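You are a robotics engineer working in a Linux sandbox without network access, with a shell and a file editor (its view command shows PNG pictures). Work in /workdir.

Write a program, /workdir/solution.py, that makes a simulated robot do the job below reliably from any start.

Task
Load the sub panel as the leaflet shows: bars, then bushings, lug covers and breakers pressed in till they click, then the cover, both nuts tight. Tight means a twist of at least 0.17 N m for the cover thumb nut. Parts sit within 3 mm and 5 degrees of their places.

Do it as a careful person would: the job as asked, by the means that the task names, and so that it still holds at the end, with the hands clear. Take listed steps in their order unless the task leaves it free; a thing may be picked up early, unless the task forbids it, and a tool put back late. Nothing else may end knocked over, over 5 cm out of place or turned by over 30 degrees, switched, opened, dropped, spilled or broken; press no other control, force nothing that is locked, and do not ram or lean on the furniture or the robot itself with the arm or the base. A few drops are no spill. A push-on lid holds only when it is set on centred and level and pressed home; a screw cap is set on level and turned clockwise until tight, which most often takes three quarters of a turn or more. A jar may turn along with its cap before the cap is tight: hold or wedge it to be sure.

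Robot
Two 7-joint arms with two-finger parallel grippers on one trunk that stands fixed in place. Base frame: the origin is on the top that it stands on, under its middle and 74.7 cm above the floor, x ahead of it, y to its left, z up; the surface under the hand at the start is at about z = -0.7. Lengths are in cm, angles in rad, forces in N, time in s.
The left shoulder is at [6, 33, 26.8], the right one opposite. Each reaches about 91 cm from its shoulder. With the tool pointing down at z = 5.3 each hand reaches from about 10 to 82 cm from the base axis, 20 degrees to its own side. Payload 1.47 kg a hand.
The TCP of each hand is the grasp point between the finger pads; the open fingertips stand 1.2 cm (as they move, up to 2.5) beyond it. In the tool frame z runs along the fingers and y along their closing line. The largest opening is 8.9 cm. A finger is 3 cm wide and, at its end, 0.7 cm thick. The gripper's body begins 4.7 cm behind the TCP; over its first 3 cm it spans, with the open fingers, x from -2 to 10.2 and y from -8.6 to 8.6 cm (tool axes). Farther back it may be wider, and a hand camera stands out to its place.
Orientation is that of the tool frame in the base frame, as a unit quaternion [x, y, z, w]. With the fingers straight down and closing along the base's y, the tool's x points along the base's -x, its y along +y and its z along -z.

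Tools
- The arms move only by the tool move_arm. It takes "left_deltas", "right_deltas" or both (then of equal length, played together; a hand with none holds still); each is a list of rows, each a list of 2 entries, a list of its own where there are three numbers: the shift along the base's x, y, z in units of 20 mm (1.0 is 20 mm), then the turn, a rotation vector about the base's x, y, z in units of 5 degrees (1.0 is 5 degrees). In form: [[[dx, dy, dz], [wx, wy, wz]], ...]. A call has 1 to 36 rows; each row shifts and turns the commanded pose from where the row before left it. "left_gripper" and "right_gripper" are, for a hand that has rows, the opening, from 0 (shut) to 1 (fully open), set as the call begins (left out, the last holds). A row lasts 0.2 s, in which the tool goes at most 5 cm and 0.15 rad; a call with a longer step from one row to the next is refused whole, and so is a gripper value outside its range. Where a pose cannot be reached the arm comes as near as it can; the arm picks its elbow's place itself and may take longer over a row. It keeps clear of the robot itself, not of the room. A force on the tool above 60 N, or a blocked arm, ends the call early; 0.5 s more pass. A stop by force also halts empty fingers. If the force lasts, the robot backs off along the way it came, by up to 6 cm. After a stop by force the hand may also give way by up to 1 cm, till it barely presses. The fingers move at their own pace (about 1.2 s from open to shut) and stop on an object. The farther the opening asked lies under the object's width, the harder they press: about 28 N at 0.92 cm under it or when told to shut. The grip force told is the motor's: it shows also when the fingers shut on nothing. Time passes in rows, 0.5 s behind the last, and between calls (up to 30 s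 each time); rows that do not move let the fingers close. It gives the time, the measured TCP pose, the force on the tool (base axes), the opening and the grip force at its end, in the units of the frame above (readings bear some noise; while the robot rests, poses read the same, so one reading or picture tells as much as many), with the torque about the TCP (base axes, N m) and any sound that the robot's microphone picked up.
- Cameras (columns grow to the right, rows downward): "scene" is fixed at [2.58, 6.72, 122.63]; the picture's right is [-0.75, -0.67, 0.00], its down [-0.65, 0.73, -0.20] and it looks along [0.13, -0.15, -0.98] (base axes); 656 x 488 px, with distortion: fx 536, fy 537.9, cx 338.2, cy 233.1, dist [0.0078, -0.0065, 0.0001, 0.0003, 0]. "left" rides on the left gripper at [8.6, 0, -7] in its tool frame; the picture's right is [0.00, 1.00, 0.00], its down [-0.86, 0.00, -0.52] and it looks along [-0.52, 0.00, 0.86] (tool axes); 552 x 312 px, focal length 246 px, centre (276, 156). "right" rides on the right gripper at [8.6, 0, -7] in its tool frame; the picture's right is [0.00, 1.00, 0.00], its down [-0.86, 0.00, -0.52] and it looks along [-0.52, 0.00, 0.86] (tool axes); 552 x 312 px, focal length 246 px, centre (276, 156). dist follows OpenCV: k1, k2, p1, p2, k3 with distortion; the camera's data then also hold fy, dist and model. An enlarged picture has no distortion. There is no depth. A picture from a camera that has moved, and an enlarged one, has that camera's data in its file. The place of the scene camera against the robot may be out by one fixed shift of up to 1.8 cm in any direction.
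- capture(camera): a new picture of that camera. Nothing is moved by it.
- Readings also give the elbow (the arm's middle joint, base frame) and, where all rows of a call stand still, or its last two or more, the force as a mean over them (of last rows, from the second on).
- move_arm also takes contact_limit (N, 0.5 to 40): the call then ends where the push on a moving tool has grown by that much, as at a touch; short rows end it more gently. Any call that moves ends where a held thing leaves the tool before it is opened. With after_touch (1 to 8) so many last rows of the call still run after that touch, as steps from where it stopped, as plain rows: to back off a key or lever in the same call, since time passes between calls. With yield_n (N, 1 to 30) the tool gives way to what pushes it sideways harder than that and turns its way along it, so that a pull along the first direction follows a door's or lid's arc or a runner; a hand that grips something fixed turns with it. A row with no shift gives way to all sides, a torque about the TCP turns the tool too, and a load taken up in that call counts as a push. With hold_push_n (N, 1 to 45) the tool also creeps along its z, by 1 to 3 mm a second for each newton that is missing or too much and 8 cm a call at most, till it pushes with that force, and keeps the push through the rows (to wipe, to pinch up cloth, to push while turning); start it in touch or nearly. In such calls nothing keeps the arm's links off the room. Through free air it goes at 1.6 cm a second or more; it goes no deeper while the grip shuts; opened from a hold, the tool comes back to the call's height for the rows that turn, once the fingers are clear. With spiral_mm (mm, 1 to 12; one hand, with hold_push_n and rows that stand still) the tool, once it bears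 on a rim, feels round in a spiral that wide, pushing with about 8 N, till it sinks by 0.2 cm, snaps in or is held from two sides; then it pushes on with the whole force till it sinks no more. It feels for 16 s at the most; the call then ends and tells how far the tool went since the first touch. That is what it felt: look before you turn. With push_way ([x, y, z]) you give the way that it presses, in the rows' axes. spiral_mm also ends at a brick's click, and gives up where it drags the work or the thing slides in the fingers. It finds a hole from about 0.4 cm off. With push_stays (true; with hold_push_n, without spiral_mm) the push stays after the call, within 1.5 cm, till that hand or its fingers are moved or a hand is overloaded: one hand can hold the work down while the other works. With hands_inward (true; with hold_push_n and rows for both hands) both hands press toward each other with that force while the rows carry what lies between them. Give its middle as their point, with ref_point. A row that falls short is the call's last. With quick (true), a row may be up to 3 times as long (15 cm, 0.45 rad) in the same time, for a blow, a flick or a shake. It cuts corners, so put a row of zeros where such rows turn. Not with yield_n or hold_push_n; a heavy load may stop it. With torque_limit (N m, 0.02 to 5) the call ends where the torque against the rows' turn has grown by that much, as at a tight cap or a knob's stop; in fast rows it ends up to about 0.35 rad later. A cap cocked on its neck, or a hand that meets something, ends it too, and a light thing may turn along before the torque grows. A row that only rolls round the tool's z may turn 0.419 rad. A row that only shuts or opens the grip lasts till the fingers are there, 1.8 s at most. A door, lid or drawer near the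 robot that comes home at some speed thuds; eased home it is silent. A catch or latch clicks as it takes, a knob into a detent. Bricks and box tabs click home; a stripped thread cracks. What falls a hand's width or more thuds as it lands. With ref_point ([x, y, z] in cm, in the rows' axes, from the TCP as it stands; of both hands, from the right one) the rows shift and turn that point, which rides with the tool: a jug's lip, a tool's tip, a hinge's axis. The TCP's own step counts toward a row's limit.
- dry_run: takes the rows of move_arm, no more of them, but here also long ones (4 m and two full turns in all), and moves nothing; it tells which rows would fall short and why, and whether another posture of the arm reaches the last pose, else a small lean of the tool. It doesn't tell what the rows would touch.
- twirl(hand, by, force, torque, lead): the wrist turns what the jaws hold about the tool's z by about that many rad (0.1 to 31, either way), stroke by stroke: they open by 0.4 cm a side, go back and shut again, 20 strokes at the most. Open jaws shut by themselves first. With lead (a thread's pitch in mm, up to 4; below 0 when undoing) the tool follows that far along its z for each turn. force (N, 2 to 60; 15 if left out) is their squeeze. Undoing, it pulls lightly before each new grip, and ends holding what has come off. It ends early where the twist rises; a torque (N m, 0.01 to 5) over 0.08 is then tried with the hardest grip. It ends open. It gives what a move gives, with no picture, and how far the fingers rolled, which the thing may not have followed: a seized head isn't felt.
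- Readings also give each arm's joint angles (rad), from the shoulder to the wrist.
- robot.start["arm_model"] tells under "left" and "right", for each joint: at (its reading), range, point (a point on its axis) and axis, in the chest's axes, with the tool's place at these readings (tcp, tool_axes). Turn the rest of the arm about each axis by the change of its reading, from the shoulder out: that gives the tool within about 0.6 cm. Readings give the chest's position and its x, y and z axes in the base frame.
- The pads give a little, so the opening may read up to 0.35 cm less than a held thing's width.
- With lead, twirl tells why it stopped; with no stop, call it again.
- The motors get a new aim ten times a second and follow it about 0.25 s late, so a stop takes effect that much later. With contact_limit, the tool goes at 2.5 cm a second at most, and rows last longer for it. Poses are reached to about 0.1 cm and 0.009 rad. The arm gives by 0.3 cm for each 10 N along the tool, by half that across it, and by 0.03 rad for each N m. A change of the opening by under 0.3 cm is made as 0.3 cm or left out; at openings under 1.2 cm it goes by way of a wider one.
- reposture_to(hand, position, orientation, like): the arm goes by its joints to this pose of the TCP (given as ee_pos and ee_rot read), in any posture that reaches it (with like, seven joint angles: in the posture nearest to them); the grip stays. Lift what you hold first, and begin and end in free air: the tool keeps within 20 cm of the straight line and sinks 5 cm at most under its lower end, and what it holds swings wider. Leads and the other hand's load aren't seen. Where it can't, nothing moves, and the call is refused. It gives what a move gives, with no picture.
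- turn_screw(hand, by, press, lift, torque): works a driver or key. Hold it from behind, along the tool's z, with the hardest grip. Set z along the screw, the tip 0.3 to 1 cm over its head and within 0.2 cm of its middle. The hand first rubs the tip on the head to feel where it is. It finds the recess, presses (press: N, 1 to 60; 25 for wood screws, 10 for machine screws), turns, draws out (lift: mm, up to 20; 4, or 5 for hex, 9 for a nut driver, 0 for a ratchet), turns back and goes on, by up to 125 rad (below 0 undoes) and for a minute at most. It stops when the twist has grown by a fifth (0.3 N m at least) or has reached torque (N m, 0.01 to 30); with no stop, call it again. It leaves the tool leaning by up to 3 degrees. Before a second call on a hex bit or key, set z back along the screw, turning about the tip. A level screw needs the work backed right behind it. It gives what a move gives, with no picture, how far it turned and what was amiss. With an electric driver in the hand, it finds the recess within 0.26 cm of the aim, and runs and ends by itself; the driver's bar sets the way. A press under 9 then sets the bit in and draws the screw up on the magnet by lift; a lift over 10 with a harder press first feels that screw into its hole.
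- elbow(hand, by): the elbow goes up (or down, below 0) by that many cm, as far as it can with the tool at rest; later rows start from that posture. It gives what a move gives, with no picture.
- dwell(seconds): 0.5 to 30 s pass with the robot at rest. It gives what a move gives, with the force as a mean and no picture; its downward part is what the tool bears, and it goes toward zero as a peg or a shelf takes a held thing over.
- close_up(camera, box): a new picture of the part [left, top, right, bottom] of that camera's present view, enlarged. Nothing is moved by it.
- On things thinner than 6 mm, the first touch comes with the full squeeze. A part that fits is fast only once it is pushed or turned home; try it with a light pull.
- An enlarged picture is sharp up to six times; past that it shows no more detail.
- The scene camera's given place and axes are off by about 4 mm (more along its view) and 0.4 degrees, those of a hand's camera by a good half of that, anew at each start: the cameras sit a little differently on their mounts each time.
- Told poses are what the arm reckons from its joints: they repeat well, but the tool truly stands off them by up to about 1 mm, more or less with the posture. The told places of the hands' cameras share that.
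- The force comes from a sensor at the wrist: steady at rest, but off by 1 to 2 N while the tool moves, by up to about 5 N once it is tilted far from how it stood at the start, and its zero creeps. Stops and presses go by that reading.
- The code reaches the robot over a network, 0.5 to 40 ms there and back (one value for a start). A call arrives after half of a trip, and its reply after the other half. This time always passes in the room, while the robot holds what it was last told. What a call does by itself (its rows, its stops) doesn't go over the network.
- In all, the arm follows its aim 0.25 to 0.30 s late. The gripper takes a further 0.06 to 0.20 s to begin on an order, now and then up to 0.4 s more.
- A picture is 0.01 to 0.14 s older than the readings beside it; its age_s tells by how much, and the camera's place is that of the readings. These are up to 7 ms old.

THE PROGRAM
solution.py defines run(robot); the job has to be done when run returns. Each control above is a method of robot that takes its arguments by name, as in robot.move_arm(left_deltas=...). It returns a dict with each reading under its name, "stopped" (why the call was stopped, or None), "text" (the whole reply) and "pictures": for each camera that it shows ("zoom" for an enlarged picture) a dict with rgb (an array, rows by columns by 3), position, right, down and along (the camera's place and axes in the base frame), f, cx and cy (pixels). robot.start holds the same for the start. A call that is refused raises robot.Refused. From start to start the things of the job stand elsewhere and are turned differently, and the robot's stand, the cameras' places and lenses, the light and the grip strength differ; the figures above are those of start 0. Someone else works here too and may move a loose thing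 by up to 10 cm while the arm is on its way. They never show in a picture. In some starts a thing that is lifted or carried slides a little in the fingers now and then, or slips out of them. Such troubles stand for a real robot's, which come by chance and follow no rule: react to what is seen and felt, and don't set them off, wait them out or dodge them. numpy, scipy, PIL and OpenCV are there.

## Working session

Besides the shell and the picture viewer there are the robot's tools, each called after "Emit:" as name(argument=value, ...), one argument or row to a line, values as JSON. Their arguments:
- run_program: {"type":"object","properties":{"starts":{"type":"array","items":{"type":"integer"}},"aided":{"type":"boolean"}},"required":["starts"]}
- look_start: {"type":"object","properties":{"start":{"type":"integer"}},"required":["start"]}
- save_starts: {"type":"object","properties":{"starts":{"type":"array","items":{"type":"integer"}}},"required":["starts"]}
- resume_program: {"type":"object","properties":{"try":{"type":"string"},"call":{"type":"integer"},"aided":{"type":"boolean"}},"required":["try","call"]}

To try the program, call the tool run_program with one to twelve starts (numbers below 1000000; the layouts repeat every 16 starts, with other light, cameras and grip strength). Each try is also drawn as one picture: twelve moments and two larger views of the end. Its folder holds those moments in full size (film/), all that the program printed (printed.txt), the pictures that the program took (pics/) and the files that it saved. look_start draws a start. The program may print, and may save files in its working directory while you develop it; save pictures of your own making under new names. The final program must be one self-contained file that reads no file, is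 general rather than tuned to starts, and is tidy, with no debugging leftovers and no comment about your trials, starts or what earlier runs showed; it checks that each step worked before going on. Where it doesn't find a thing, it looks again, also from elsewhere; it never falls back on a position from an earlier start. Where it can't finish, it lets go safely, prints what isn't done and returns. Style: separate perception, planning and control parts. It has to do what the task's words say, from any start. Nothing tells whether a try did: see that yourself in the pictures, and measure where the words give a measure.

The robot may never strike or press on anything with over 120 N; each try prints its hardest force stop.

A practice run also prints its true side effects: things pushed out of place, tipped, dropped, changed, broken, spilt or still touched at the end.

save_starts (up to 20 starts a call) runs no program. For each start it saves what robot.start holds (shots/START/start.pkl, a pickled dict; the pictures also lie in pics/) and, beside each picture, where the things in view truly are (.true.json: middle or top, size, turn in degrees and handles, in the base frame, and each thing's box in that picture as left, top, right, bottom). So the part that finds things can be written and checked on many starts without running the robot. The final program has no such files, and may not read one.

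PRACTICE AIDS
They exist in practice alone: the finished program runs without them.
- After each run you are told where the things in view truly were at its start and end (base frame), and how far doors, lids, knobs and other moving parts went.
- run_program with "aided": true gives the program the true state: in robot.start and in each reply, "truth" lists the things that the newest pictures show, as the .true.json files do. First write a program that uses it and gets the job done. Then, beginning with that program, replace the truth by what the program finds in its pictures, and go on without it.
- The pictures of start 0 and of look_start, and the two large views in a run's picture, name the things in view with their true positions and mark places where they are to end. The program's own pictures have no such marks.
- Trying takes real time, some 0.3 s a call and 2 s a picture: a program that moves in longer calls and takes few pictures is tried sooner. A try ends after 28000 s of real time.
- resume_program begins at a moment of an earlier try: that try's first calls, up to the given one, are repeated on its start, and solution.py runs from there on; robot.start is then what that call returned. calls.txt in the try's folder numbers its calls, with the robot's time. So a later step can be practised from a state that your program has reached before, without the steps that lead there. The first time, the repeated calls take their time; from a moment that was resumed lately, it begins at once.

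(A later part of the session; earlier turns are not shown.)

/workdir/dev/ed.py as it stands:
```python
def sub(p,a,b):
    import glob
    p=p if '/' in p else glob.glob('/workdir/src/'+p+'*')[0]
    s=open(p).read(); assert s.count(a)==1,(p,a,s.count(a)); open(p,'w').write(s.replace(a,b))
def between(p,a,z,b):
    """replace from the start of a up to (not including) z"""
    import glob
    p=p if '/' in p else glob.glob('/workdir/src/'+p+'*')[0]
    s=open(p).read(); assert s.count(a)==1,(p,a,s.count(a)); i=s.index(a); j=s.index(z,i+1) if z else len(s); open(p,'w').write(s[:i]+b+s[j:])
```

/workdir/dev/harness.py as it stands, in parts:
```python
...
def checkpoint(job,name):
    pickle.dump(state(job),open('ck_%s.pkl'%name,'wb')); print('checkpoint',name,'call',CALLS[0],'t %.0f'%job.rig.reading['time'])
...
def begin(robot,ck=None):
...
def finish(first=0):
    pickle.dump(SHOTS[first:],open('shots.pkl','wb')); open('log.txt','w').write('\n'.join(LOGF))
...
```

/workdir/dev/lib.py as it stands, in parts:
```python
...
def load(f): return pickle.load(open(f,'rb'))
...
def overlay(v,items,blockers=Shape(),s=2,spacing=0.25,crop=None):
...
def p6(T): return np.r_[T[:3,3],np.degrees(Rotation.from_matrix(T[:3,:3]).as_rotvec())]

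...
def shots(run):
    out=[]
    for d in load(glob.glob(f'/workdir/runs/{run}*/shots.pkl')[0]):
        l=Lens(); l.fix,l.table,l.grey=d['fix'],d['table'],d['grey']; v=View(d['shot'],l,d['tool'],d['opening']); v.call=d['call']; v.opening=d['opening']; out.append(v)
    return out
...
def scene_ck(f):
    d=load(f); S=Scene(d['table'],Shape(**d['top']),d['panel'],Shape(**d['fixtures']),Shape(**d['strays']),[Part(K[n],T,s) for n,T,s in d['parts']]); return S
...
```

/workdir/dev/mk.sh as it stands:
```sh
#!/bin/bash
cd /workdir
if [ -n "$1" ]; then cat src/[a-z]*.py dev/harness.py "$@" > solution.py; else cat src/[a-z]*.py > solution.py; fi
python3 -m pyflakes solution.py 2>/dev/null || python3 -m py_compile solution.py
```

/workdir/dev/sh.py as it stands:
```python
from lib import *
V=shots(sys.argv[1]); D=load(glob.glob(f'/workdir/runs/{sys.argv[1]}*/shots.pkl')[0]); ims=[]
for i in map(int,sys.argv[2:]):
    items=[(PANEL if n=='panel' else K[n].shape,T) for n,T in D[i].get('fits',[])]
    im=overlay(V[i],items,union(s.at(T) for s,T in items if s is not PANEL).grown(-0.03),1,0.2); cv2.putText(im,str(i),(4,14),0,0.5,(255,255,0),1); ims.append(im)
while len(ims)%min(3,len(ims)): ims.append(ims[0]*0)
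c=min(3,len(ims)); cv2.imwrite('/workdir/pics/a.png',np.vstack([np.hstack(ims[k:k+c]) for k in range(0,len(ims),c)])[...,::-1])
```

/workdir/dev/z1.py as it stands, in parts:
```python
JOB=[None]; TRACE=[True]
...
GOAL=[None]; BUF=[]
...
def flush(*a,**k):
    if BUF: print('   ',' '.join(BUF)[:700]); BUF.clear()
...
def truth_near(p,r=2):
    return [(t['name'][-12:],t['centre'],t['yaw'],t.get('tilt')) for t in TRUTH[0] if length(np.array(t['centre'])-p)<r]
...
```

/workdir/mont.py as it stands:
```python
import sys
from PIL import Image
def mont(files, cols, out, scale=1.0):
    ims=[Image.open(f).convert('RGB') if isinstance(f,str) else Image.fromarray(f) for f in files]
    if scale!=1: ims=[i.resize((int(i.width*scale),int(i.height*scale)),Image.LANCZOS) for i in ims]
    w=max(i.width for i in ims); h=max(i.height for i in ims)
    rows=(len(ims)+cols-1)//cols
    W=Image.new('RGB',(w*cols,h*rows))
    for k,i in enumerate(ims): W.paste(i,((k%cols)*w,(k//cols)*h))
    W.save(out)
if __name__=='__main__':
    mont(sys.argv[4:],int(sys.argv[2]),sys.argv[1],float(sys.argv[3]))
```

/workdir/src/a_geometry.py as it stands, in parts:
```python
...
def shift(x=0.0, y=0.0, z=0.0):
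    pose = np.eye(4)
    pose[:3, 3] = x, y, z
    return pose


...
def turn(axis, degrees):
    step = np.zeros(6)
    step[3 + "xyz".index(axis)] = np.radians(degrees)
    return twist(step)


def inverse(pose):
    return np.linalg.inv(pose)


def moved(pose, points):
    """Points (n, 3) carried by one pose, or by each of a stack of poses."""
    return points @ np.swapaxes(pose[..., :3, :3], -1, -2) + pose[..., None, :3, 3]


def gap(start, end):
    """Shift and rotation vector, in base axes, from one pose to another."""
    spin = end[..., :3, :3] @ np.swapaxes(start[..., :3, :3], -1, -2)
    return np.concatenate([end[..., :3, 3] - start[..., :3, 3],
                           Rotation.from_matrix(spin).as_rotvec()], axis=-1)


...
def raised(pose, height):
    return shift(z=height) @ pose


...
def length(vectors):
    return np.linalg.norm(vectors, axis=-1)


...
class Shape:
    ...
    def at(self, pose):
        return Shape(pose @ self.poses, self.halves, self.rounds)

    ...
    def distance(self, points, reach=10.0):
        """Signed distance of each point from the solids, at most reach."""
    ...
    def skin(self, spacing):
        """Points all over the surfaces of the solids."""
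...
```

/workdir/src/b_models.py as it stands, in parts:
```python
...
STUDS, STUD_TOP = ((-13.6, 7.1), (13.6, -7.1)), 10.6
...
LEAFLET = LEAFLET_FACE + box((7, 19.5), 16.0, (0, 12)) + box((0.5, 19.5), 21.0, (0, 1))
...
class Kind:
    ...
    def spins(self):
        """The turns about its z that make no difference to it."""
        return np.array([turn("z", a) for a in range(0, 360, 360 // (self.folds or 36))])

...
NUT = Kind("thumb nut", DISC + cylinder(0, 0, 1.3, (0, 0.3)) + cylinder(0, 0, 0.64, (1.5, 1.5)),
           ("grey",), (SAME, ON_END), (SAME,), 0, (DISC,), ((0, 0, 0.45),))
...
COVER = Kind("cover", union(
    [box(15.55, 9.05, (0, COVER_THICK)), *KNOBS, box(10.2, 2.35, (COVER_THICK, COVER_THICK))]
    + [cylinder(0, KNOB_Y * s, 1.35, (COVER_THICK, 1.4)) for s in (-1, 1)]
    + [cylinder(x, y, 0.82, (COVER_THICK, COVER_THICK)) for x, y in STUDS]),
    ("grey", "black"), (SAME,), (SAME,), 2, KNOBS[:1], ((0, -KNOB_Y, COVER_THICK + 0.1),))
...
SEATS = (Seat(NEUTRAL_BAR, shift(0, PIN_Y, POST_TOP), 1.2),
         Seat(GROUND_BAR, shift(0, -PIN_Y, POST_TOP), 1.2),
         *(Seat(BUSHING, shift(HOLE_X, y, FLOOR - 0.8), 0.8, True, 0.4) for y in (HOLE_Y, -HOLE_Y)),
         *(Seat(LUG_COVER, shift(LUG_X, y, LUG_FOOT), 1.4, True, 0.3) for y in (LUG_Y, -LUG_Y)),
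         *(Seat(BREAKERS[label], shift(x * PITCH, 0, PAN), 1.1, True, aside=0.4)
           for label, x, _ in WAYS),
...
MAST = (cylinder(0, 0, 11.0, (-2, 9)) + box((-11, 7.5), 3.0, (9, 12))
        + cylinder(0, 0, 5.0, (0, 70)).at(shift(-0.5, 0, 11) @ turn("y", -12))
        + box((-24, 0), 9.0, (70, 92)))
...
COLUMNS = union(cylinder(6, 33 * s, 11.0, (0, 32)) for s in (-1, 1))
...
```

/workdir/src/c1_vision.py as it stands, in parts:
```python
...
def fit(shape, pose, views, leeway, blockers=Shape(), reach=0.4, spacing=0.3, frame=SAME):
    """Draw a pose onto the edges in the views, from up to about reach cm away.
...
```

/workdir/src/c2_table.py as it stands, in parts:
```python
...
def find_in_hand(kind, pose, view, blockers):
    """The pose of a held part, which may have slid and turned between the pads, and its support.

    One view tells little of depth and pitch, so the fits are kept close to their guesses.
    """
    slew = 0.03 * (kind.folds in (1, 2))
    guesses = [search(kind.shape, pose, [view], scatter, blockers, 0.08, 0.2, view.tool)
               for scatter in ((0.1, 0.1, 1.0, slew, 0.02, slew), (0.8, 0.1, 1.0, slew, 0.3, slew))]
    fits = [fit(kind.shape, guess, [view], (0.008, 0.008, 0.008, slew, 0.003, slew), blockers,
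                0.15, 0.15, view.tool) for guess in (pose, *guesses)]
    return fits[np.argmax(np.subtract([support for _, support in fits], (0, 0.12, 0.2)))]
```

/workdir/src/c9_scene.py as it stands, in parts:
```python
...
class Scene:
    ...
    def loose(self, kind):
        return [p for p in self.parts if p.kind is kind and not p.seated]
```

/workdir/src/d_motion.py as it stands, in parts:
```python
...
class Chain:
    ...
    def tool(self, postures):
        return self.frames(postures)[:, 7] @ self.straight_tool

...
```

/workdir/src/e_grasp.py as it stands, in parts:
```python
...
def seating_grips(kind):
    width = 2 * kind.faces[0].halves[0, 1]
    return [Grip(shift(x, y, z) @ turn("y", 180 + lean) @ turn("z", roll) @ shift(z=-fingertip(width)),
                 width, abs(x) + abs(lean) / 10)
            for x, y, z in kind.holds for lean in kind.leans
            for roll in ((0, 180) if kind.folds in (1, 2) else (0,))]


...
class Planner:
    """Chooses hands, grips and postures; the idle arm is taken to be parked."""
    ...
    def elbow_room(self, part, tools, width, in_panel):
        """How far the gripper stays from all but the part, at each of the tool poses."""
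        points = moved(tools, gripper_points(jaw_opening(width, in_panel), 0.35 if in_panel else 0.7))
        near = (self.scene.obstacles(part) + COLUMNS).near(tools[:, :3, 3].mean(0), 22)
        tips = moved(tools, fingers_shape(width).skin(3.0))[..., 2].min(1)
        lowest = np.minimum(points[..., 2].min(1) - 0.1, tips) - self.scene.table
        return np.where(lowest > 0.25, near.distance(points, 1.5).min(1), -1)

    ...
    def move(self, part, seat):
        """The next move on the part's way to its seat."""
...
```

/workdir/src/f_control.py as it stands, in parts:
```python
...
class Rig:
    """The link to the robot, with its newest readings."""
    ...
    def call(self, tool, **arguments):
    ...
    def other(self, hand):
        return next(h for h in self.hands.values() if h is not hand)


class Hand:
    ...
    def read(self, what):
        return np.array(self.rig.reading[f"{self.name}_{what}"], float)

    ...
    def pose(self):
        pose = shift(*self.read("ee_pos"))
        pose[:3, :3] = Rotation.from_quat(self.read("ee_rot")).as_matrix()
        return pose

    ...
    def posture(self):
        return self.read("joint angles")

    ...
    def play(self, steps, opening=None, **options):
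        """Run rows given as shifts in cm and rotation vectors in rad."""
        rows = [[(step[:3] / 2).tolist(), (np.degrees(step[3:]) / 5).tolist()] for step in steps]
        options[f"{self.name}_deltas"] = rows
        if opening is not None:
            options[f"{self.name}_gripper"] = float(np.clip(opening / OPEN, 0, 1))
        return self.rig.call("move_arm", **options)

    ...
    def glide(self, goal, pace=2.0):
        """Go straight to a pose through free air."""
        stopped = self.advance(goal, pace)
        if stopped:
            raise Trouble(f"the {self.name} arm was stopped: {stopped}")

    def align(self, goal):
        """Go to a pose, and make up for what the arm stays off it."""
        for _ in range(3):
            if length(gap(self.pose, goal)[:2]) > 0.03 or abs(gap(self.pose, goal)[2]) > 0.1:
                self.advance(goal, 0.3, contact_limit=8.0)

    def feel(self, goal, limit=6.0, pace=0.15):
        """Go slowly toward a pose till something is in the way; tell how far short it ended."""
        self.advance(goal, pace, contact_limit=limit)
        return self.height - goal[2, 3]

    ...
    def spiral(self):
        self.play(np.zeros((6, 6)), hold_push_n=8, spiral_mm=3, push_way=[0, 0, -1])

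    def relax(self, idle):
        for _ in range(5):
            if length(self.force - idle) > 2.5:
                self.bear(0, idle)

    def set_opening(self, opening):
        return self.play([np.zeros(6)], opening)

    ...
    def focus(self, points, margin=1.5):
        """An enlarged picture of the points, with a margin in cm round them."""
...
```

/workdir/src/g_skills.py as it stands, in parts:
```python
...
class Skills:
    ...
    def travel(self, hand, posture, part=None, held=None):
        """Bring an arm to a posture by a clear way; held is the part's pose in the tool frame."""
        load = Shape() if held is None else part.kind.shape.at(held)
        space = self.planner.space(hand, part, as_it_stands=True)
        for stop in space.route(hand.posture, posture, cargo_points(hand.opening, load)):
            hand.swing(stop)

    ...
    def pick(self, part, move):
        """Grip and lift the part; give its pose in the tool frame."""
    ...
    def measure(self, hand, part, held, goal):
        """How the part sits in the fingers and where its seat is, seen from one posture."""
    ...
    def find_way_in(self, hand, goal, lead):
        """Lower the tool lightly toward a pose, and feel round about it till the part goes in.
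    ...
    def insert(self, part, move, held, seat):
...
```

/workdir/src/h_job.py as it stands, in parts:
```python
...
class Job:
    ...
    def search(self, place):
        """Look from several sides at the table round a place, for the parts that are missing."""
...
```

Emit:
resume_program(
  try="031_start16",
  call=941,
  aided=true,
)

```text
start 16: the program ran to its end; ended at 1276 s after 22 calls; force stops 0; side effects: wj cover is still touched; picture: runs/032_start16/film.png
truly, at the start (base frame, cm): silver neutral bar middle [40.3, -51.8, 0.1], turned -90.0 degrees; copper ground bar middle [44.2, -18.8, 0.1], turned -120.0 degrees; gray panel cover middle [46.5, 40.3, 2.0], turned 97.0 degrees; black double breaker middle [17.4, -26.0, 1.8], turned -105.0 degrees; black single breaker middle [34.5, -36.9, 0.6], turned 126.0 degrees; gray double breaker middle [43.7, 1.6, 1.8], turned -25.0 degrees; white single breaker middle [32.6, -49.4, 0.6], turned 158.0 degrees; black single breaker middle [56.9, -32.6, 0.6], turned -87.0 degrees; black cable bushing middle [15.5, 16.5, 0.5], turned -164.0 degrees; yellow lug cover middle [26.6, 14.6, 0.4], turned -109.0 degrees; cover thumb nut middle [34.6, 14.2, 0.1], turned -70.0 degrees; black cable bushing middle [15.1, -5.7, 0.5], turned -180.0 degrees; yellow lug cover middle [39.8, 16.9, 0.4], turned 157.0 degrees; cover thumb nut middle [25.5, 20.1, 0.1], turned -80.0 degrees; leaflet middle [63.5, -1.4, 12.6], turned -90.0 degrees
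truly, at the end (base frame, cm): silver neutral bar middle [34.8, -2.9, 4.6], turned -90.0 degrees; copper ground bar middle [22.2, -2.8, 4.6], turned -90.0 degrees; gray panel cover middle [28.5, -3.0, 12.6], turned 90.0 degrees; black double breaker middle [28.6, 4.8, 7.3], turned -90.0 degrees; gray single breaker middle [28.6, 1.0, 7.3], turned -91.0 degrees; black single breaker middle [28.5, -11.8, 7.2], turned -90.0 degrees; gray double breaker middle [28.5, -5.4, 7.3], turned -91.0 degrees; white single breaker middle [28.5, -9.2, 7.3], turned -90.0 degrees; black single breaker middle [57.2, -31.7, 0.6], turned -84.0 degrees; black cable bushing middle [31.5, -15.5, 1.8], turned -73.0 degrees; cover thumb nut middle [25.5, 20.1, 0.1], turned -80.0 degrees; leaflet middle [63.5, -1.4, 12.6], turned -90.0 degrees; panel cover rest middle [40.5, 35.5, 0.0], turned -78.0 degrees
left True 7.040784675329642 [46.41 40.18  0.71  0.24  0.33 97.03]
 F [ 0.6  0.3 -3. ] open 2.15 stop: None | sound: None
[-0.1   0.28 -0.01] [   0.02   -5.      2.9  -180.     -0.      0.71]
own 3 [-0.1  -0.11 -0.46 -4.57  0.16  0.58] 0.7076307535171509
own 4 [-0.05 -0.14 -0.52 -5.16  0.29  0.15] 0.70180344581604
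checkpoint hover call 959 t 1271
other [ 0.09 -0.1  -0.38 -5.11 -0.05  0.1 ] 0.7827997803688049 [5, 6]
[(' panel cover', [28.5, -3.0, 12.6], 90.0, 5)] [28.51 -3.03 12.58]
```

```bash
cd /workdir && python3 dev/sh.py 032 0 2 3 4 5 6
```

```text
(no output)
```

View /workdir/pics/a.png

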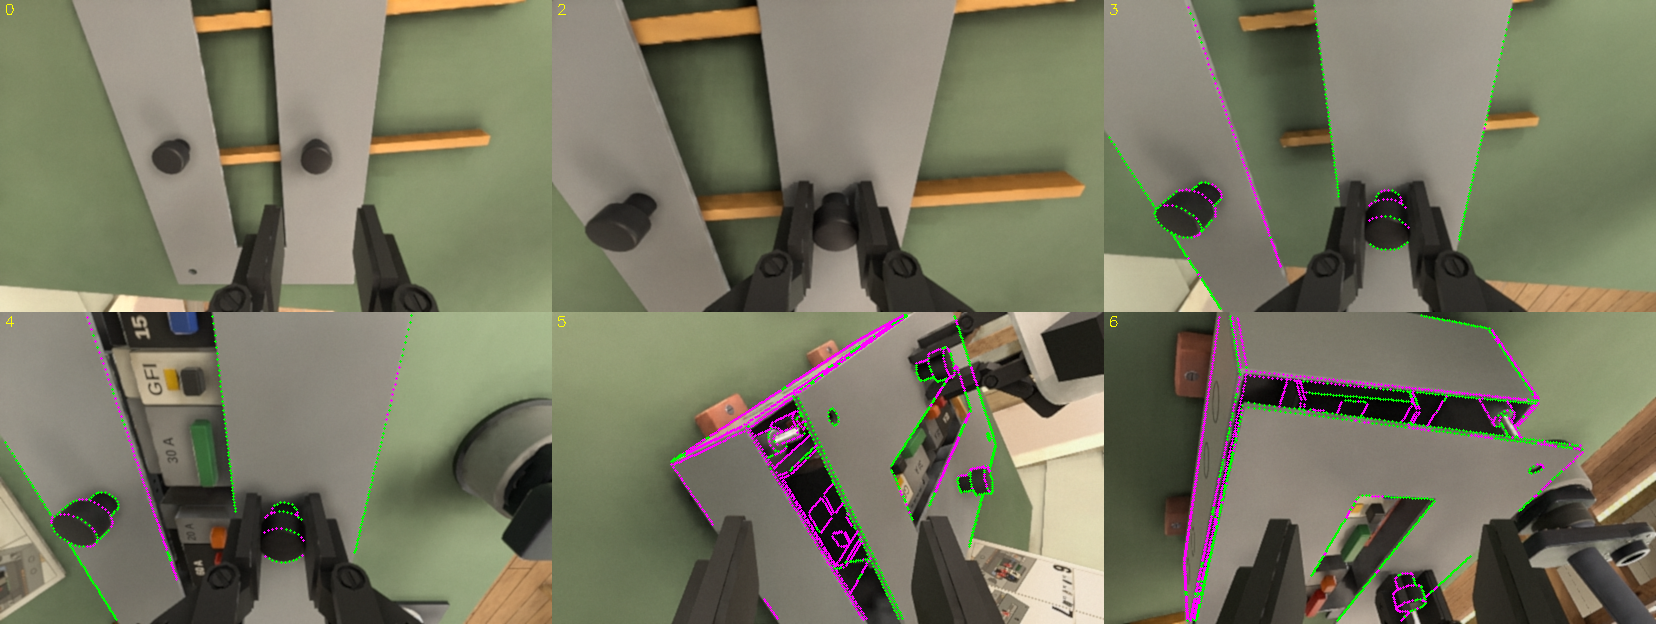

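```bash
cd /workdir && python3 - <<'E'
import sys; sys.path.insert(0,'dev')
from ed import *
between('c2','    slew = 0.03 * (kind.folds','\n\n\n','''    slew = 0.03 * (kind.folds in (1, 2))
    droop = 0.3 if kind is COVER else slew
    pivot = view.tool @ shift(z=1.2)
    shape = kind.shape.at(inverse(pivot) @ pose)
    guesses = [search(shape, pivot, [view], (x, y, z, droop, pitch, slew), blockers, 0.08, 0.2, view.tool)
               for x, y, z, pitch in ((0, 0, 0, 0), (0.1, 0.1, 1.0, 0.02), (0.8, 0.1, 1.0, 0.3))]
    fits = [fit(shape, guess, [view], (0.008, 0.008, 0.008, slew, 0.003, slew), blockers,
                0.15, 0.15, view.tool) for guess in guesses]
    seen, support = fits[np.argmax(np.subtract([support for _, support in fits], (0, 0.12, 0.2)))]
    return seen @ inverse(pivot) @ pose, support''')
E
cat > dev/r.py <<'E'
def run(robot):
    job=JOB[0]=begin(robot,'/workdir/data/ck16_11.pkl'); S=job.scene; sk=job.skills
    try:
        part=S.loose(COVER)[0]; seat=SEATS[12]; m=job.planner.move(part,seat); hand=m.hand; other=job.rig.other(hand)
        held=sk.pick(part,m)
        sk.travel(hand,m.leave.posture,part,held); seen=held
        for off in (0.3,0.2,0.12,0):
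            for h in (4,2.7):
                hand.glide(raised(m.leave.pose,h)@inverse(seen)); seen,goal=sk.measure(hand,part,seen,m.leave.pose)
            G=GOAL[0]=goal@inverse(seen); aim=shift(*S.panel[:3,0]*off)@G
            hand.align(raised(aim,2.0)); idle=hand.force; out=[]
            for z in np.arange(1.8,-0.3,-0.2):
                hand.play(np.array([gap(hand.pose,raised(aim,z)),np.zeros(6),np.zeros(6)])); f=hand.force-idle; out.append('%.2f/%.1f'%(hand.height-G[2,3],f[2]))
                if f[2]>8: break
            print(off,*out,truth_near(G[:3,3]+(0,0,-1.5),5.2))
            if z>0.3:
                hand.spiral(); print(job.rig.reading['stopped'][:80]); flush(); hand.relax(idle); BUF.clear()
        hand.feel(raised(G,-.3),3); hand.set_opening(3.2); hand.glide(raised(hand.pose,9)); part.pose=goal; part.seated=True; checkpoint(job,12)
    except Trouble as e: print('FAILED',e)
    finally: flush(); finish()
E
dev/mk.sh dev/z1.py dev/r.py
```

```text
(no output)
```

Emit:
resume_program(
  try="031_start16",
  call=941,
  aided=true,
)

```text
start 16: the program ran to its end; ended at 1350 s after 82 calls; force stops 0; side effects: none; picture: runs/033_start16/film.png
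truly, at the start (base frame, cm): silver neutral bar middle [40.3, -51.8, 0.1], turned -90.0 degrees; copper ground bar middle [44.2, -18.8, 0.1], turned -120.0 degrees; gray panel cover middle [46.5, 40.3, 2.0], turned 97.0 degrees; black double breaker middle [17.4, -26.0, 1.8], turned -105.0 degrees; black single breaker middle [34.5, -36.9, 0.6], turned 126.0 degrees; gray double breaker middle [43.7, 1.6, 1.8], turned -25.0 degrees; white single breaker middle [32.6, -49.4, 0.6], turned 158.0 degrees; black single breaker middle [56.9, -32.6, 0.6], turned -87.0 degrees; black cable bushing middle [15.5, 16.5, 0.5], turned -164.0 degrees; yellow lug cover middle [26.6, 14.6, 0.4], turned -109.0 degrees; cover thumb nut middle [34.6, 14.2, 0.1], turned -70.0 degrees; black cable bushing middle [15.1, -5.7, 0.5], turned -180.0 degrees; yellow lug cover middle [39.8, 16.9, 0.4], turned 157.0 degrees; cover thumb nut middle [25.5, 20.1, 0.1], turned -80.0 degrees; leaflet middle [63.5, -1.4, 12.6], turned -90.0 degrees
truly, at the end (base frame, cm): silver neutral bar middle [34.8, -2.9, 4.6], turned -90.0 degrees; gray panel cover middle [28.5, -3.0, 9.5], turned 90.0 degrees; black double breaker middle [28.6, 4.8, 7.3], turned -90.0 degrees; gray single breaker middle [28.5, 0.9, 7.3], turned -90.0 degrees; black single breaker middle [28.5, -11.8, 7.2], turned -90.0 degrees; gray double breaker middle [28.5, -5.4, 7.3], turned -90.0 degrees; white single breaker middle [28.5, -9.2, 7.3], turned -90.0 degrees; black single breaker middle [57.2, -31.7, 0.6], turned -84.0 degrees; cover thumb nut middle [25.5, 20.1, 0.1], turned -80.0 degrees; leaflet middle [63.5, -1.4, 12.6], turned -90.0 degrees
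  inhand [ 0.01  0.11  0.55 -5.19  0.02  0.62] 0.7 shot 3
  panel [0. 0. 0.]
  inhand [ 0.02  0.01  0.02 -0.17  0.01  0.22] 0.63 shot 5
  panel [0. 0. 0.]
0.3 1.83/0.1 1.58/0.2 1.54/4.1 1.42/7.7 1.29/13.9 []
stopped in row 6 (left hand): it sank and bears again, or is held from two sides
    spiral[-0.12,0.08>0.40]
  inhand [-0.14  0.06  0.04  0.22 -0.95 -0.44] 0.7 shot 7
  panel [0. 0. 0.]
  inhand [-0.03 -0.01  0.01 -0.02 -0.19 -0.36] 0.58 shot 9
  panel [0. 0. 0.]
0.2 1.79/0.1 1.63/0.4 1.51/3.4 1.41/7.3 1.25/13.6 []
stopped in row 6 (left hand): it sank and bears again, or is held from two sides
    spiral[-0.12,-0.18>-0.21]
  inhand [ 0.07 -0.02 -0.03  0.37  0.5   0.58] 0.6 shot 11
  panel [0. 0. 0.]
  inhand [ 0.06 -0.   -0.   -0.06  0.41  0.46] 0.72 shot 13
  panel [0. 0. 0.]
0.12 1.76/-0.1 1.60/-0.2 1.53/2.9 1.42/7.0 1.23/12.1 []
stopped in row 6 (left hand): it sank and bears again, or is held from two sides
    spiral[-0.06,0.00>-0.19]
  inhand [-0.04 -0.04 -0.06  0.7   0.01 -0.47] 0.61 shot 15
  panel [0. 0. 0.]
  inhand [ 0.04  0.01  0.03 -0.41  0.2   0.37] 0.77 shot 17
  panel [0. 0. 0.]
0 1.84/-0.2 1.62/0.0 1.34/0.0 1.19/0.1 1.04/1.1 0.79/1.2 0.58/1.4 0.38/1.7 0.23/1.8 -0.04/3.5 -0.12/3.6 [(' panel cover', [28.5, -3.0, 9.6], 90.0, 0)]
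checkpoint 12 call 1023 t 1350
    [-0.01,0.02>-0.13]
```

```bash
cd /workdir && cp runs/033_start16/ck_12.pkl data/ck16_12.pkl && cat > dev/r.py <<'E'
def run(robot):
    job=JOB[0]=begin(robot,'/workdir/data/ck16_12.pkl'); S=job.scene; sk=job.skills
    try:
        part=S.loose(NUT)[0]; seat=SEATS[13]; m=job.planner.move(part,seat); hand=m.hand; other=job.rig.other(hand); print(hand.name,m.seats)
        held=sk.pick(part,m)
        sk.travel(hand,m.leave.posture,part,held); seen=held
        for off in (0.25,0.12,0):
            hand.glide(raised(m.leave.pose,2.5)@inverse(seen)); seen,goal=sk.measure(hand,part,held,m.leave.pose)
            G=GOAL[0]=goal@inverse(seen); aim=shift(*S.panel[:3,0]*off)@G
            hand.align(raised(aim,1.8)); idle=hand.force; out=[]
            for z in np.arange(1.6,-0.3,-0.12):
                r=hand.play(np.array([gap(hand.pose,raised(aim,z)),np.zeros(6),np.zeros(6)])); f=hand.force-idle; out.append('%.2f/%.1f(%.0f)'%(hand.height-G[2,3],f[2],length(f[:2])))
                if f[2]>8: break
            print(off,*out,gap(G,hand.pose)[:2],truth_near(goal[:3,3],3.2))
        checkpoint(job,'nut'); pickle.dump((G,hand.name),open('G.pkl','wb'))
        for by in (3,6,12):
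            r=job.rig.call('twirl',hand=hand.name,by=by,lead=1.0,torque=0.22)
            print(by,gap(G,hand.pose)[:3],hand.force-idle,hand.opening,hand.posture[6],truth_near(goal[:3,3],3.2),[l for l in r['text'].split('\n') if not re.match('left|right|chest',l)],{k:v for k,v in r.items() if not re.match('left|right|chest|text|truth|pic',k)})
            v=hand.focus(NUT.shape.at(goal).skin(1.0),2); print(v.number)
    except Trouble as e: print('FAILED',e)
    finally: flush(); finish()
E
dev/mk.sh dev/z1.py dev/r.py
```

```text
(no output)
```

Emit:
resume_program(
  try="033_start16",
  call=1023,
  aided=true,
)

```text
start 16: the program ran to its end; ended at 1350 s after 0 calls; force stops 0; side effects: none; picture: runs/034_start16/film.png
truly, at the start (base frame, cm): silver neutral bar middle [40.3, -51.8, 0.1], turned -90.0 degrees; copper ground bar middle [44.2, -18.8, 0.1], turned -120.0 degrees; gray panel cover middle [46.5, 40.3, 2.0], turned 97.0 degrees; black double breaker middle [17.4, -26.0, 1.8], turned -105.0 degrees; black single breaker middle [34.5, -36.9, 0.6], turned 126.0 degrees; gray double breaker middle [43.7, 1.6, 1.8], turned -25.0 degrees; white single breaker middle [32.6, -49.4, 0.6], turned 158.0 degrees; black single breaker middle [56.9, -32.6, 0.6], turned -87.0 degrees; black cable bushing middle [15.5, 16.5, 0.5], turned -164.0 degrees; yellow lug cover middle [26.6, 14.6, 0.4], turned -109.0 degrees; cover thumb nut middle [34.6, 14.2, 0.1], turned -70.0 degrees; black cable bushing middle [15.1, -5.7, 0.5], turned -180.0 degrees; yellow lug cover middle [39.8, 16.9, 0.4], turned 157.0 degrees; cover thumb nut middle [25.5, 20.1, 0.1], turned -80.0 degrees; leaflet middle [63.5, -1.4, 12.6], turned -90.0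 degrees
truly, at the end (base frame, cm): gray panel cover middle [28.5, -3.0, 9.5], turned 90.0 degrees; black double breaker middle [28.6, 4.8, 7.3], turned -90.0 degrees; black single breaker middle [28.5, -11.8, 7.2], turned -90.0 degrees; black single breaker middle [57.2, -31.7, 0.6], turned -84.0 degrees; cover thumb nut middle [25.5, 20.1, 0.1], turned -80.0 degrees; leaflet middle [63.5, -1.4, 12.6], turned -90.0 degrees
FAILED no hand can get hold of the thumb nut
```

```bash
cd /workdir && cat > dev/q.py <<'E'
from lib import *
S=scene_ck('data/ck16_12.pkl')
class R: start=load('data/ck16_12.pkl')['start']
rig=Rig(R); pl=Planner(list(rig.hands.values()),S)
print(S.table,[p6(p).round(1) for p in S.strays.poses],S.strays.halves)
for p in S.loose(NUT):
    g=seating_grips(NUT)[0]; print(p6(p.pose),pl.elbow_room(p,p.pose@NUT.spins@g.tool,g.width,False).round(1))
E
python3 dev/q.py
```

```text
-0.6160214080740425 [array([ 0.2, 44.8,  0.6,  0. ,  0. ,  0. ]), array([33. , 38.5,  0.6,  0. ,  0. , 11.9]), array([34.4, 29.5,  0.6,  0. ,  0. , 11.3]), array([38.9, -0.1,  0.6,  0. ,  0. , 45. ]), array([38.4,  2.9,  0.6,  0. ,  0. , 45. ]), array([ 14.6, -28. ,   0.6,   0. ,   0. ,  45. ])] [[5.625 6.375 1.25 ]
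 [4.464 0.904 1.25 ]
 [4.121 0.836 1.25 ]
 [0.479 1.186 1.25 ]
 [0.567 0.479 1.25 ]
 [0.567 0.39  1.25 ]]
[34.516 14.04  -0.544  0.    -0.     6.513] [-0.7 -0.6 -0.5 -0.5 -0.5 -0.5 -0.5 -0.1  0.  -0.1 -0.1 -0.1 -0.3 -0.1 -0.3 -0.4 -0.2 -0.7 -0.7 -0.6 -0.5 -0.5 -0.4 -0.3 -0.4 -0.1  0.  -0.1 -0.1 -0.1 -0.3 -0.1 -0.3
 -0.4 -0.2 -0.7]
[25.391 20.079 -0.603 -0.     0.     1.144] [0.7 0.7 1.  1.4 0.7 0.3 0.3 0.3 0.3 0.3 0.3 0.3 0.3 0.3 0.4 1.3 0.9 0.7 0.7 0.7 1.  1.4 1.5 1.5 1.5 1.5 1.5 1.5 1.5 1.5 1.5 1.5 1.5 1.3 0.9 0.7]
```

```bash
cd /workdir && sed -i 's/S.loose(NUT)\[0\]/S.loose(NUT)[1]/' dev/r.py && dev/mk.sh dev/z1.py dev/r.py
```

```text
(no output)
```

Emit:
resume_program(
  try="033_start16",
  call=1023,
  aided=true,
)

```text
start 16: the program ran to its end; ended at 1510 s after 78 calls; force stops 0; side effects: wj nut1 is still touched; picture: runs/035_start16/film.png
truly, at the start (base frame, cm): silver neutral bar middle [40.3, -51.8, 0.1], turned -90.0 degrees; copper ground bar middle [44.2, -18.8, 0.1], turned -120.0 degrees; gray panel cover middle [46.5, 40.3, 2.0], turned 97.0 degrees; black double breaker middle [17.4, -26.0, 1.8], turned -105.0 degrees; black single breaker middle [34.5, -36.9, 0.6], turned 126.0 degrees; gray double breaker middle [43.7, 1.6, 1.8], turned -25.0 degrees; white single breaker middle [32.6, -49.4, 0.6], turned 158.0 degrees; black single breaker middle [56.9, -32.6, 0.6], turned -87.0 degrees; black cable bushing middle [15.5, 16.5, 0.5], turned -164.0 degrees; yellow lug cover middle [26.6, 14.6, 0.4], turned -109.0 degrees; cover thumb nut middle [34.6, 14.2, 0.1], turned -70.0 degrees; black cable bushing middle [15.1, -5.7, 0.5], turned -180.0 degrees; yellow lug cover middle [39.8, 16.9, 0.4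], turned 157.0 degrees; cover thumb nut middle [25.5, 20.1, 0.1], turned -80.0 degrees; leaflet middle [63.5, -1.4, 12.6], turned -90.0 degrees
truly, at the end (base frame, cm): gray panel cover middle [28.4, -3.0, 9.5], turned 90.0 degrees; black double breaker middle [28.6, 4.8, 7.3], turned -90.0 degrees; gray single breaker middle [28.5, 0.9, 7.3], turned -90.0 degrees; black single breaker middle [28.5, -11.8, 7.2], turned -90.0 degrees; gray double breaker middle [28.5, -5.4, 7.3], turned -90.0 degrees; white single breaker middle [28.5, -9.2, 7.3], turned -90.0 degrees; black single breaker middle [57.2, -31.7, 0.6], turned -84.0 degrees; cover thumb nut middle [34.6, 14.2, 0.1], turned -70.0 degrees; cover thumb nut middle [36.4, 11.7, 9.9], turned -171.0 degrees; panel cover rest middle [40.5, 35.5, 0.0], turned -78.0 degrees; leaflet middle [63.5, -1.4, 12.6], turned -90.0 degrees
right True
  inhand [-0.12  0.01  0.06 -0.   -2.03  0.  ] 0.82 shot 3
  panel [ 0.09  0.03 -0.08]
0.25 1.56/0.0(0) 1.55/0.1(0) 1.32/0.0(0) 1.33/0.0(0) 1.18/2.6(1) 1.15/5.6(3) 0.56/-0.1(2) 0.69/-1.3(3) 0.69/-0.9(3) 0.64/2.3(5) 0.39/2.3(6) 0.39/2.9(6) 0.38/8.1(9) [-0.07 -0.2 ] [('er thumb nut', [35.7, 10.7, 9.9], -120.0, 0)]
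  inhand [-0.11  0.03  0.27  0.   -7.55  0.  ] 0.74 shot 5
  panel [ 0.12  0.07 -0.12]
0.12 1.61/-0.1(0) 1.48/-0.2(0) 1.38/-0.1(0) 1.27/-0.1(0) 1.16/2.3(1) 1.15/4.4(2) 1.04/6.8(2) 0.35/-1.5(2) 0.68/-0.1(0) 0.52/-0.3(2) 0.38/0.0(3) 0.39/1.7(4) 0.38/5.0(5) 0.36/10.5(8) [-0.01 -0.1 ] [('er thumb nut', [35.7, 10.7, 9.9], -126.0, 0)]
  inhand [ -0.24   0.03   0.27  -0.   -10.02  -0.  ] 0.87 shot 7
  panel [ 0.05  0.05 -0.01]
0 1.62/0.0(0) 1.47/-0.1(0) 1.37/-0.1(0) 1.24/-0.2(0) 1.23/2.0(1) 1.23/5.3(1) 1.15/8.8(1) [0.06 0.15] [('er thumb nut', [35.8, 11.0, 10.7], -129.0, 5)]
checkpoint nut call 1095 t 1430
3 [ 0.05 -1.17  0.55] [ 0.  -0.3  0.2] 1.48 0.773 [('er thumb nut', [35.2, 9.5, 9.9], -4.0, 96)] ['time: 1450.5', 'stops so far: 1, the hardest at 76 N', 'fingers rolled: 2.967', 'strokes: 2', 'stopped: the grip shut on nothing'] {'stopped': 'the grip shut on nothing', 'time': 1450.5, 'stops so far': '1, the hardest at 76 N', 'fingers rolled': 2.967, 'strokes': 2}
9
6 [0.34 0.11 1.02] [-0.1  0.   0.2] 4.4 2.066 [('er thumb nut', [36.9, 11.2, 9.8], 115.0, 90)] ['time: 1484.4', 'stops so far: 1, the hardest at 76 N', 'fingers rolled: 6.004', 'strokes: 3'] {'stopped': None, 'time': 1484.4, 'stops so far': '1, the hardest at 76 N', 'fingers rolled': 6.004, 'strokes': 3}
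10
12 [ 0.31 -0.32  1.79] [-0.1  0.   0.7] 0.0 -0.295 [('er thumb nut', [36.4, 11.7, 9.9], -171.0, 58)] ['time: 1510.0', 'stops so far: 1, the hardest at 76 N', 'fingers rolled: 0.698', 'strokes: 1', 'stopped: the grip shut on nothing'] {'stopped': 'the grip shut on nothing', 'time': 1510.0, 'stops so far': '1, the hardest at 76 N', 'fingers rolled': 0.698, 'strokes': 1}
11
```

```bash
cd /workdir && python3 - <<'E'
import sys; sys.path.insert(0,'dev')
from ed import *
between('dev/r.py','        for off in','        checkpoint(job','''        hand.glide(raised(m.leave.pose,2.5)@inverse(seen)); seen,goal=sk.measure(hand,part,held,m.leave.pose)
        G=goal@inverse(held); idle=sk.find_way_in(hand,raised(G,0.5),0.9); print(truth_near(goal[:3,3],3.2),goal[:3,3])
''')
sub('dev/r.py',",[l for l in r['text'].split('\\n') if not re.match('left|right|chest',l)]","")
sub('dev/r.py',"(3,6,12)","(3,6,12,31)")
E
dev/mk.sh dev/z1.py dev/r.py
```

```text
(no output)
```

Emit:
resume_program(
  try="033_start16",
  call=1023,
  aided=true,
)

```text
start 16: the program ran to its end; ended at 1550 s after 46 calls; force stops 0; side effects: none; picture: runs/036_start16/film.png
truly, at the start (base frame, cm): silver neutral bar middle [40.3, -51.8, 0.1], turned -90.0 degrees; copper ground bar middle [44.2, -18.8, 0.1], turned -120.0 degrees; gray panel cover middle [46.5, 40.3, 2.0], turned 97.0 degrees; black double breaker middle [17.4, -26.0, 1.8], turned -105.0 degrees; black single breaker middle [34.5, -36.9, 0.6], turned 126.0 degrees; gray double breaker middle [43.7, 1.6, 1.8], turned -25.0 degrees; white single breaker middle [32.6, -49.4, 0.6], turned 158.0 degrees; black single breaker middle [56.9, -32.6, 0.6], turned -87.0 degrees; black cable bushing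 middle [15.5, 16.5, 0.5], turned -164.0 degrees; yellow lug cover middle [26.6, 14.6, 0.4], turned -109.0 degrees; cover thumb nut middle [34.6, 14.2, 0.1], turned -70.0 degrees; black cable bushing middle [15.1, -5.7, 0.5], turned -180.0 degrees; yellow lug cover middle [39.8, 16.9, 0.4], turned 157.0 degrees; cover thumb nut middle [25.5, 20.1, 0.1], turned -80.0 degrees; leaflet middle [63.5, -1.4, 12.6], turned -90.0 degrees
truly, at the end (base frame, cm): gray panel cover middle [28.5, -3.0, 9.5], turned 90.0 degrees; black double breaker middle [28.6, 4.8, 7.3], turned -90.0 degrees; gray single breaker middle [28.5, 0.9, 7.3], turned -90.0 degrees; black single breaker middle [28.5, -11.8, 7.2], turned -90.0 degrees; gray double breaker middle [28.5, -5.4, 7.3], turned -90.0 degrees; white single breaker middle [28.5, -9.2, 7.3], turned -90.0 degrees; black single breaker middle [57.2, -31.7, 0.6], turned -84.0 degrees; cover thumb nut middle [34.6, 14.2, 0.1], turned -70.0 degrees; cover thumb nut middle [35.7, 10.7, 9.3], turned -67.0 degrees; panel cover rest middle [40.5, 35.5, 0.0], turned -78.0 degrees; leaflet middle [63.5, -1.4, 12.6], turned -90.0 degrees
right True
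  inhand [-0.26 -0.02  0.26 -0.   -2.7   0.  ] 0.83 shot 3
  panel [ 0.09  0.04 -0.06]
    [0.00,0.02>0.73] 0.61/-0 0.50/-0 0.38/-0 0.17/-0 0.06/-0 0.06/3(4) 0.06/4 0.06/3 0.06/3
[('er thumb nut', [35.7, 10.7, 9.9], -122.0, 0)] [35.69 10.71  8.59]
checkpoint nut call 1061 t 1397
3 [-0.03 -0.07  0.45] [ 0.   0.1 -0.1] 4.08 0.831 [('er thumb nut', [35.7, 10.7, 9.8], 68.0, 0)] {'stopped': None, 'time': 1414.1, 'stops so far': '1, the hardest at 76 N', 'fingers rolled': 3.002, 'strokes': 3}
5
6 [-0.03 -0.05  0.38] [-0.2  0.1 -0.1] 3.92 0.52 [('er thumb nut', [35.7, 10.7, 9.7], 91.0, 0)] {'stopped': None, 'time': 1443.7, 'stops so far': '1, the hardest at 76 N', 'fingers rolled': 6.004, 'strokes': 4}
6
12 [ 0.06 -0.04  0.16] [ 0.   0.2 -0.1] 3.8 2.991 [('er thumb nut', [35.7, 10.7, 9.6], 123.0, 0)] {'stopped': None, 'time': 1486.8, 'stops so far': '1, the hardest at 76 N', 'fingers rolled': 12.008, 'strokes': 5}
7
31 [ 0.03 -0.07 -0.14] [ 0.   0.3 -0.2] 3.85 3.061 [('er thumb nut', [35.7, 10.7, 9.3], -67.0, 0)] {'stopped': None, 'time': 1549.7, 'stops so far': '1, the hardest at 76 N', 'fingers rolled': 15.882, 'strokes': 6}
8
```

```bash
cd /workdir && tail -3 runs/036_start16/calls.txt; cp runs/036_start16/ck_nut.pkl data/ck16_nut.pkl; cp runs/036_start16/G.pkl data/G.pkl; cp dev/r.py dev/r_nut.py; cat > dev/r.py <<'E'
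def run(robot):
    job=JOB[0]=begin(robot,'/workdir/data/ck16_nut.pkl'); S=job.scene; sk=job.skills; G,h=pickle.load(open('/workdir/data/G.pkl','rb')); hand=job.rig.hands[h]; goal=S.panel@SEATS[13].pose
    try:
        for by in (31,31,3):
            r=job.rig.call('twirl',hand=hand.name,by=by,lead=1.0,torque=0.22)
            print(by,gap(G,hand.pose)[:3],hand.opening,hand.posture[6],truth_near(goal[:3,3],3.2),{k:v for k,v in r.items() if not re.match('left|right|chest|text|truth|pic',k)})
        print([l for l in r['text'].split('\n') if not re.match('left|right|chest',l)])
        v=hand.focus(NUT.shape.at(goal).skin(1.0),2)
        if abs(hand.posture[6])>1: hand.glide(hand.pose@turn('z',-60*np.sign(hand.posture[6])))
        hand.set_opening(1.4); t0=hand.read('wrist_torque'); out=[]
        for k in range(14):
            st=np.zeros((3,6)); st[0,5]=-0.02; r=hand.play(st); t=(hand.read('wrist_torque')-t0)[2]; out.append('%.2f'%t)
            if t>0.3: break
        print(*out,truth_near(goal[:3,3],3.2),hand.read('grip_force'))
        hand.set_opening(4); hand.glide(raised(hand.pose,5)); hand.focus(NUT.shape.at(goal).skin(1.0),2)
    except Trouble as e: print('FAILED',e)
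    finally: flush(); finish()
E
dev/mk.sh dev/z1.py dev/r.py
```

```text
1067 1486.8 s close_up
1068 1549.7 s twirl
1069 1549.7 s close_up
```

Emit:
resume_program(
  try="036_start16",
  call=1069,
  aided=true,
)

```text
start 16: the program ran to its end; ended at 1620 s after 23 calls; force stops 0; side effects: none; picture: runs/037_start16/film.png
truly, at the start (base frame, cm): silver neutral bar middle [40.3, -51.8, 0.1], turned -90.0 degrees; copper ground bar middle [44.2, -18.8, 0.1], turned -120.0 degrees; gray panel cover middle [46.5, 40.3, 2.0], turned 97.0 degrees; black double breaker middle [17.4, -26.0, 1.8], turned -105.0 degrees; black single breaker middle [34.5, -36.9, 0.6], turned 126.0 degrees; gray double breaker middle [43.7, 1.6, 1.8], turned -25.0 degrees; white single breaker middle [32.6, -49.4, 0.6], turned 158.0 degrees; black single breaker middle [56.9, -32.6, 0.6], turned -87.0 degrees; black cable bushing middle [15.5, 16.5, 0.5], turned -164.0 degrees; yellow lug cover middle [26.6, 14.6, 0.4], turned -109.0 degrees; cover thumb nut middle [34.6, 14.2, 0.1], turned -70.0 degrees; black cable bushing middle [15.1, -5.7, 0.5], turned -180.0 degrees; yellow lug cover middle [39.8, 16.9, 0.4], turned 157.0 degrees; cover thumb nut middle [25.5, 20.1, 0.1], turned -80.0 degrees; leaflet middle [63.5, -1.4, 12.6], turned -90.0 degrees
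truly, at the end (base frame, cm): gray panel cover middle [28.5, -3.0, 9.5], turned 90.0 degrees; black double breaker middle [28.6, 4.8, 7.3], turned -90.0 degrees; gray single breaker middle [28.5, 0.9, 7.3], turned -90.0 degrees; black single breaker middle [28.5, -11.8, 7.2], turned -90.0 degrees; gray double breaker middle [28.5, -5.4, 7.3], turned -90.0 degrees; white single breaker middle [28.5, -9.2, 7.3], turned -90.0 degrees; black single breaker middle [57.2, -31.7, 0.6], turned -84.0 degrees; cover thumb nut middle [34.6, 14.2, 0.1], turned -70.0 degrees; cover thumb nut middle [35.7, 10.7, 9.3], turned -146.0 degrees; panel cover rest middle [40.5, 35.5, 0.0], turned -78.0 degrees; leaflet middle [63.5, -1.4, 12.6], turned -90.0 degrees
31 [-0.05 -0.02 -0.01] 4.05 1.41 [('er thumb nut', [35.7, 10.7, 9.3], -144.0, 0)] {'stopped': 'the twist at the wrist rose to the torque asked for', 'time': 1573.4, 'stops so far': '1, the hardest at 76 N', 'fingers rolled': 1.082, 'strokes': 3}
31 [-0.06 -0.01 -0.03] 3.85 1.433 [('er thumb nut', [35.7, 10.7, 9.3], -145.0, 0)] {'stopped': 'the twist at the wrist rose to the torque asked for', 'time': 1585.4, 'stops so far': '1, the hardest at 76 N', 'fingers rolled': 0.017, 'strokes': 2}
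3 [-0.07  0.   -0.05] 3.85 1.442 [('er thumb nut', [35.7, 10.7, 9.3], -146.0, 0)] {'stopped': 'the twist at the wrist rose to the torque asked for', 'time': 1597.6, 'stops so far': '1, the hardest at 76 N', 'fingers rolled': 0.017, 'strokes': 2}
['time: 1597.6', 'stops so far: 1, the hardest at 76 N', 'fingers rolled: 0.017', 'strokes: 2', 'stopped: the twist at the wrist rose to the torque asked for']
-0.01 -0.01 -0.02 0.06 -0.07 -0.04 -0.11 -0.04 -0.05 -0.11 -0.01 0.02 0.10 0.26 [('er thumb nut', [35.7, 10.7, 9.3], -146.0, 0)] 28.1
```

```bash
cd /workdir
cat > dev/q.py <<'E'
from lib import *
for s in range(16,32):
    sc=load(f'data/scene{s}.pkl'); P=sc['P']; st=moved(P,np.array([(*x,19.) for x in STUDS]))
    print(s,p6(P)[[0,1,5]].round(0),(LEAFLET.at(sc['L']).distance(st,30)).round(0),COLUMNS.distance(st,30).round(0),MAST.distance(st,30).round(0),end=' | ' if s%2==0 else '\n')
V=shots('036'); D=load('runs/036_start16/shots.pkl'); g=seating_grips(NUT)[0]
ims=[overlay(v,[(NUT.shape,T)],s=1,spacing=0.15) for v,T in ((V[2],V[2].tool@inverse(g.tool)),(V[3],V[3].tool@inverse(g.tool)),(V[3],D[3]['fits'][0][1]))]
cv2.imwrite('pics/a.png',np.vstack([np.hstack(ims),np.hstack([V[0].rgb,V[1].rgb,V[4].rgb])])[...,::-1])
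E
python3 dev/q.py
```

```text
16 [ 29.  -3. -90.] [25. 30.] [30. 17.] [30. 20.] | 17 [ 29.  -8. -94.] [25. 30.] [30. 13.] [30. 23.]
18 [ 29.  15. -86.] [26. 30.] [24. 30.] [30. 17.] | 19 [ 29.  25. -93.] [26. 30.] [26. 20.] [30. 17.]
20 [ 32.   0. -89.] [27. 30.] [30. 21.] [30. 21.] | 21 [ 31.  14. -93.] [25. 30.] [28. 30.] [30. 17.]
22 [ 30. -15. -93.] [25. 30.] [30. 11.] [30. 30.] | 23 [ 32.  -1. -84.] [25. 30.] [30. 21.] [30. 23.]
24 [ 27. -24. -93.] [26. 30.] [30.  8.] [29. 30.] | 25 [ 26.  13. -84.] [24. 30.] [21. 29.] [30. 15.]
26 [ 31.   2. -95.] [25. 30.] [30. 22.] [30. 18.] | 27 [ 28. -17. -94.] [26. 30.] [30.  9.] [30. 30.]
28 [ 30.  -7. -96.] [26. 30.] [30. 15.] [30. 23.] | 29 [ 30. -24. -92.] [24. 30.] [30. 11.] [30. 30.]
30 [ 29.  13. -95.] [25. 30.] [27. 30.] [30. 15.] | 31 [ 26.  19. -84.] [24. 30.] [20. 26.] [30. 14.]
```

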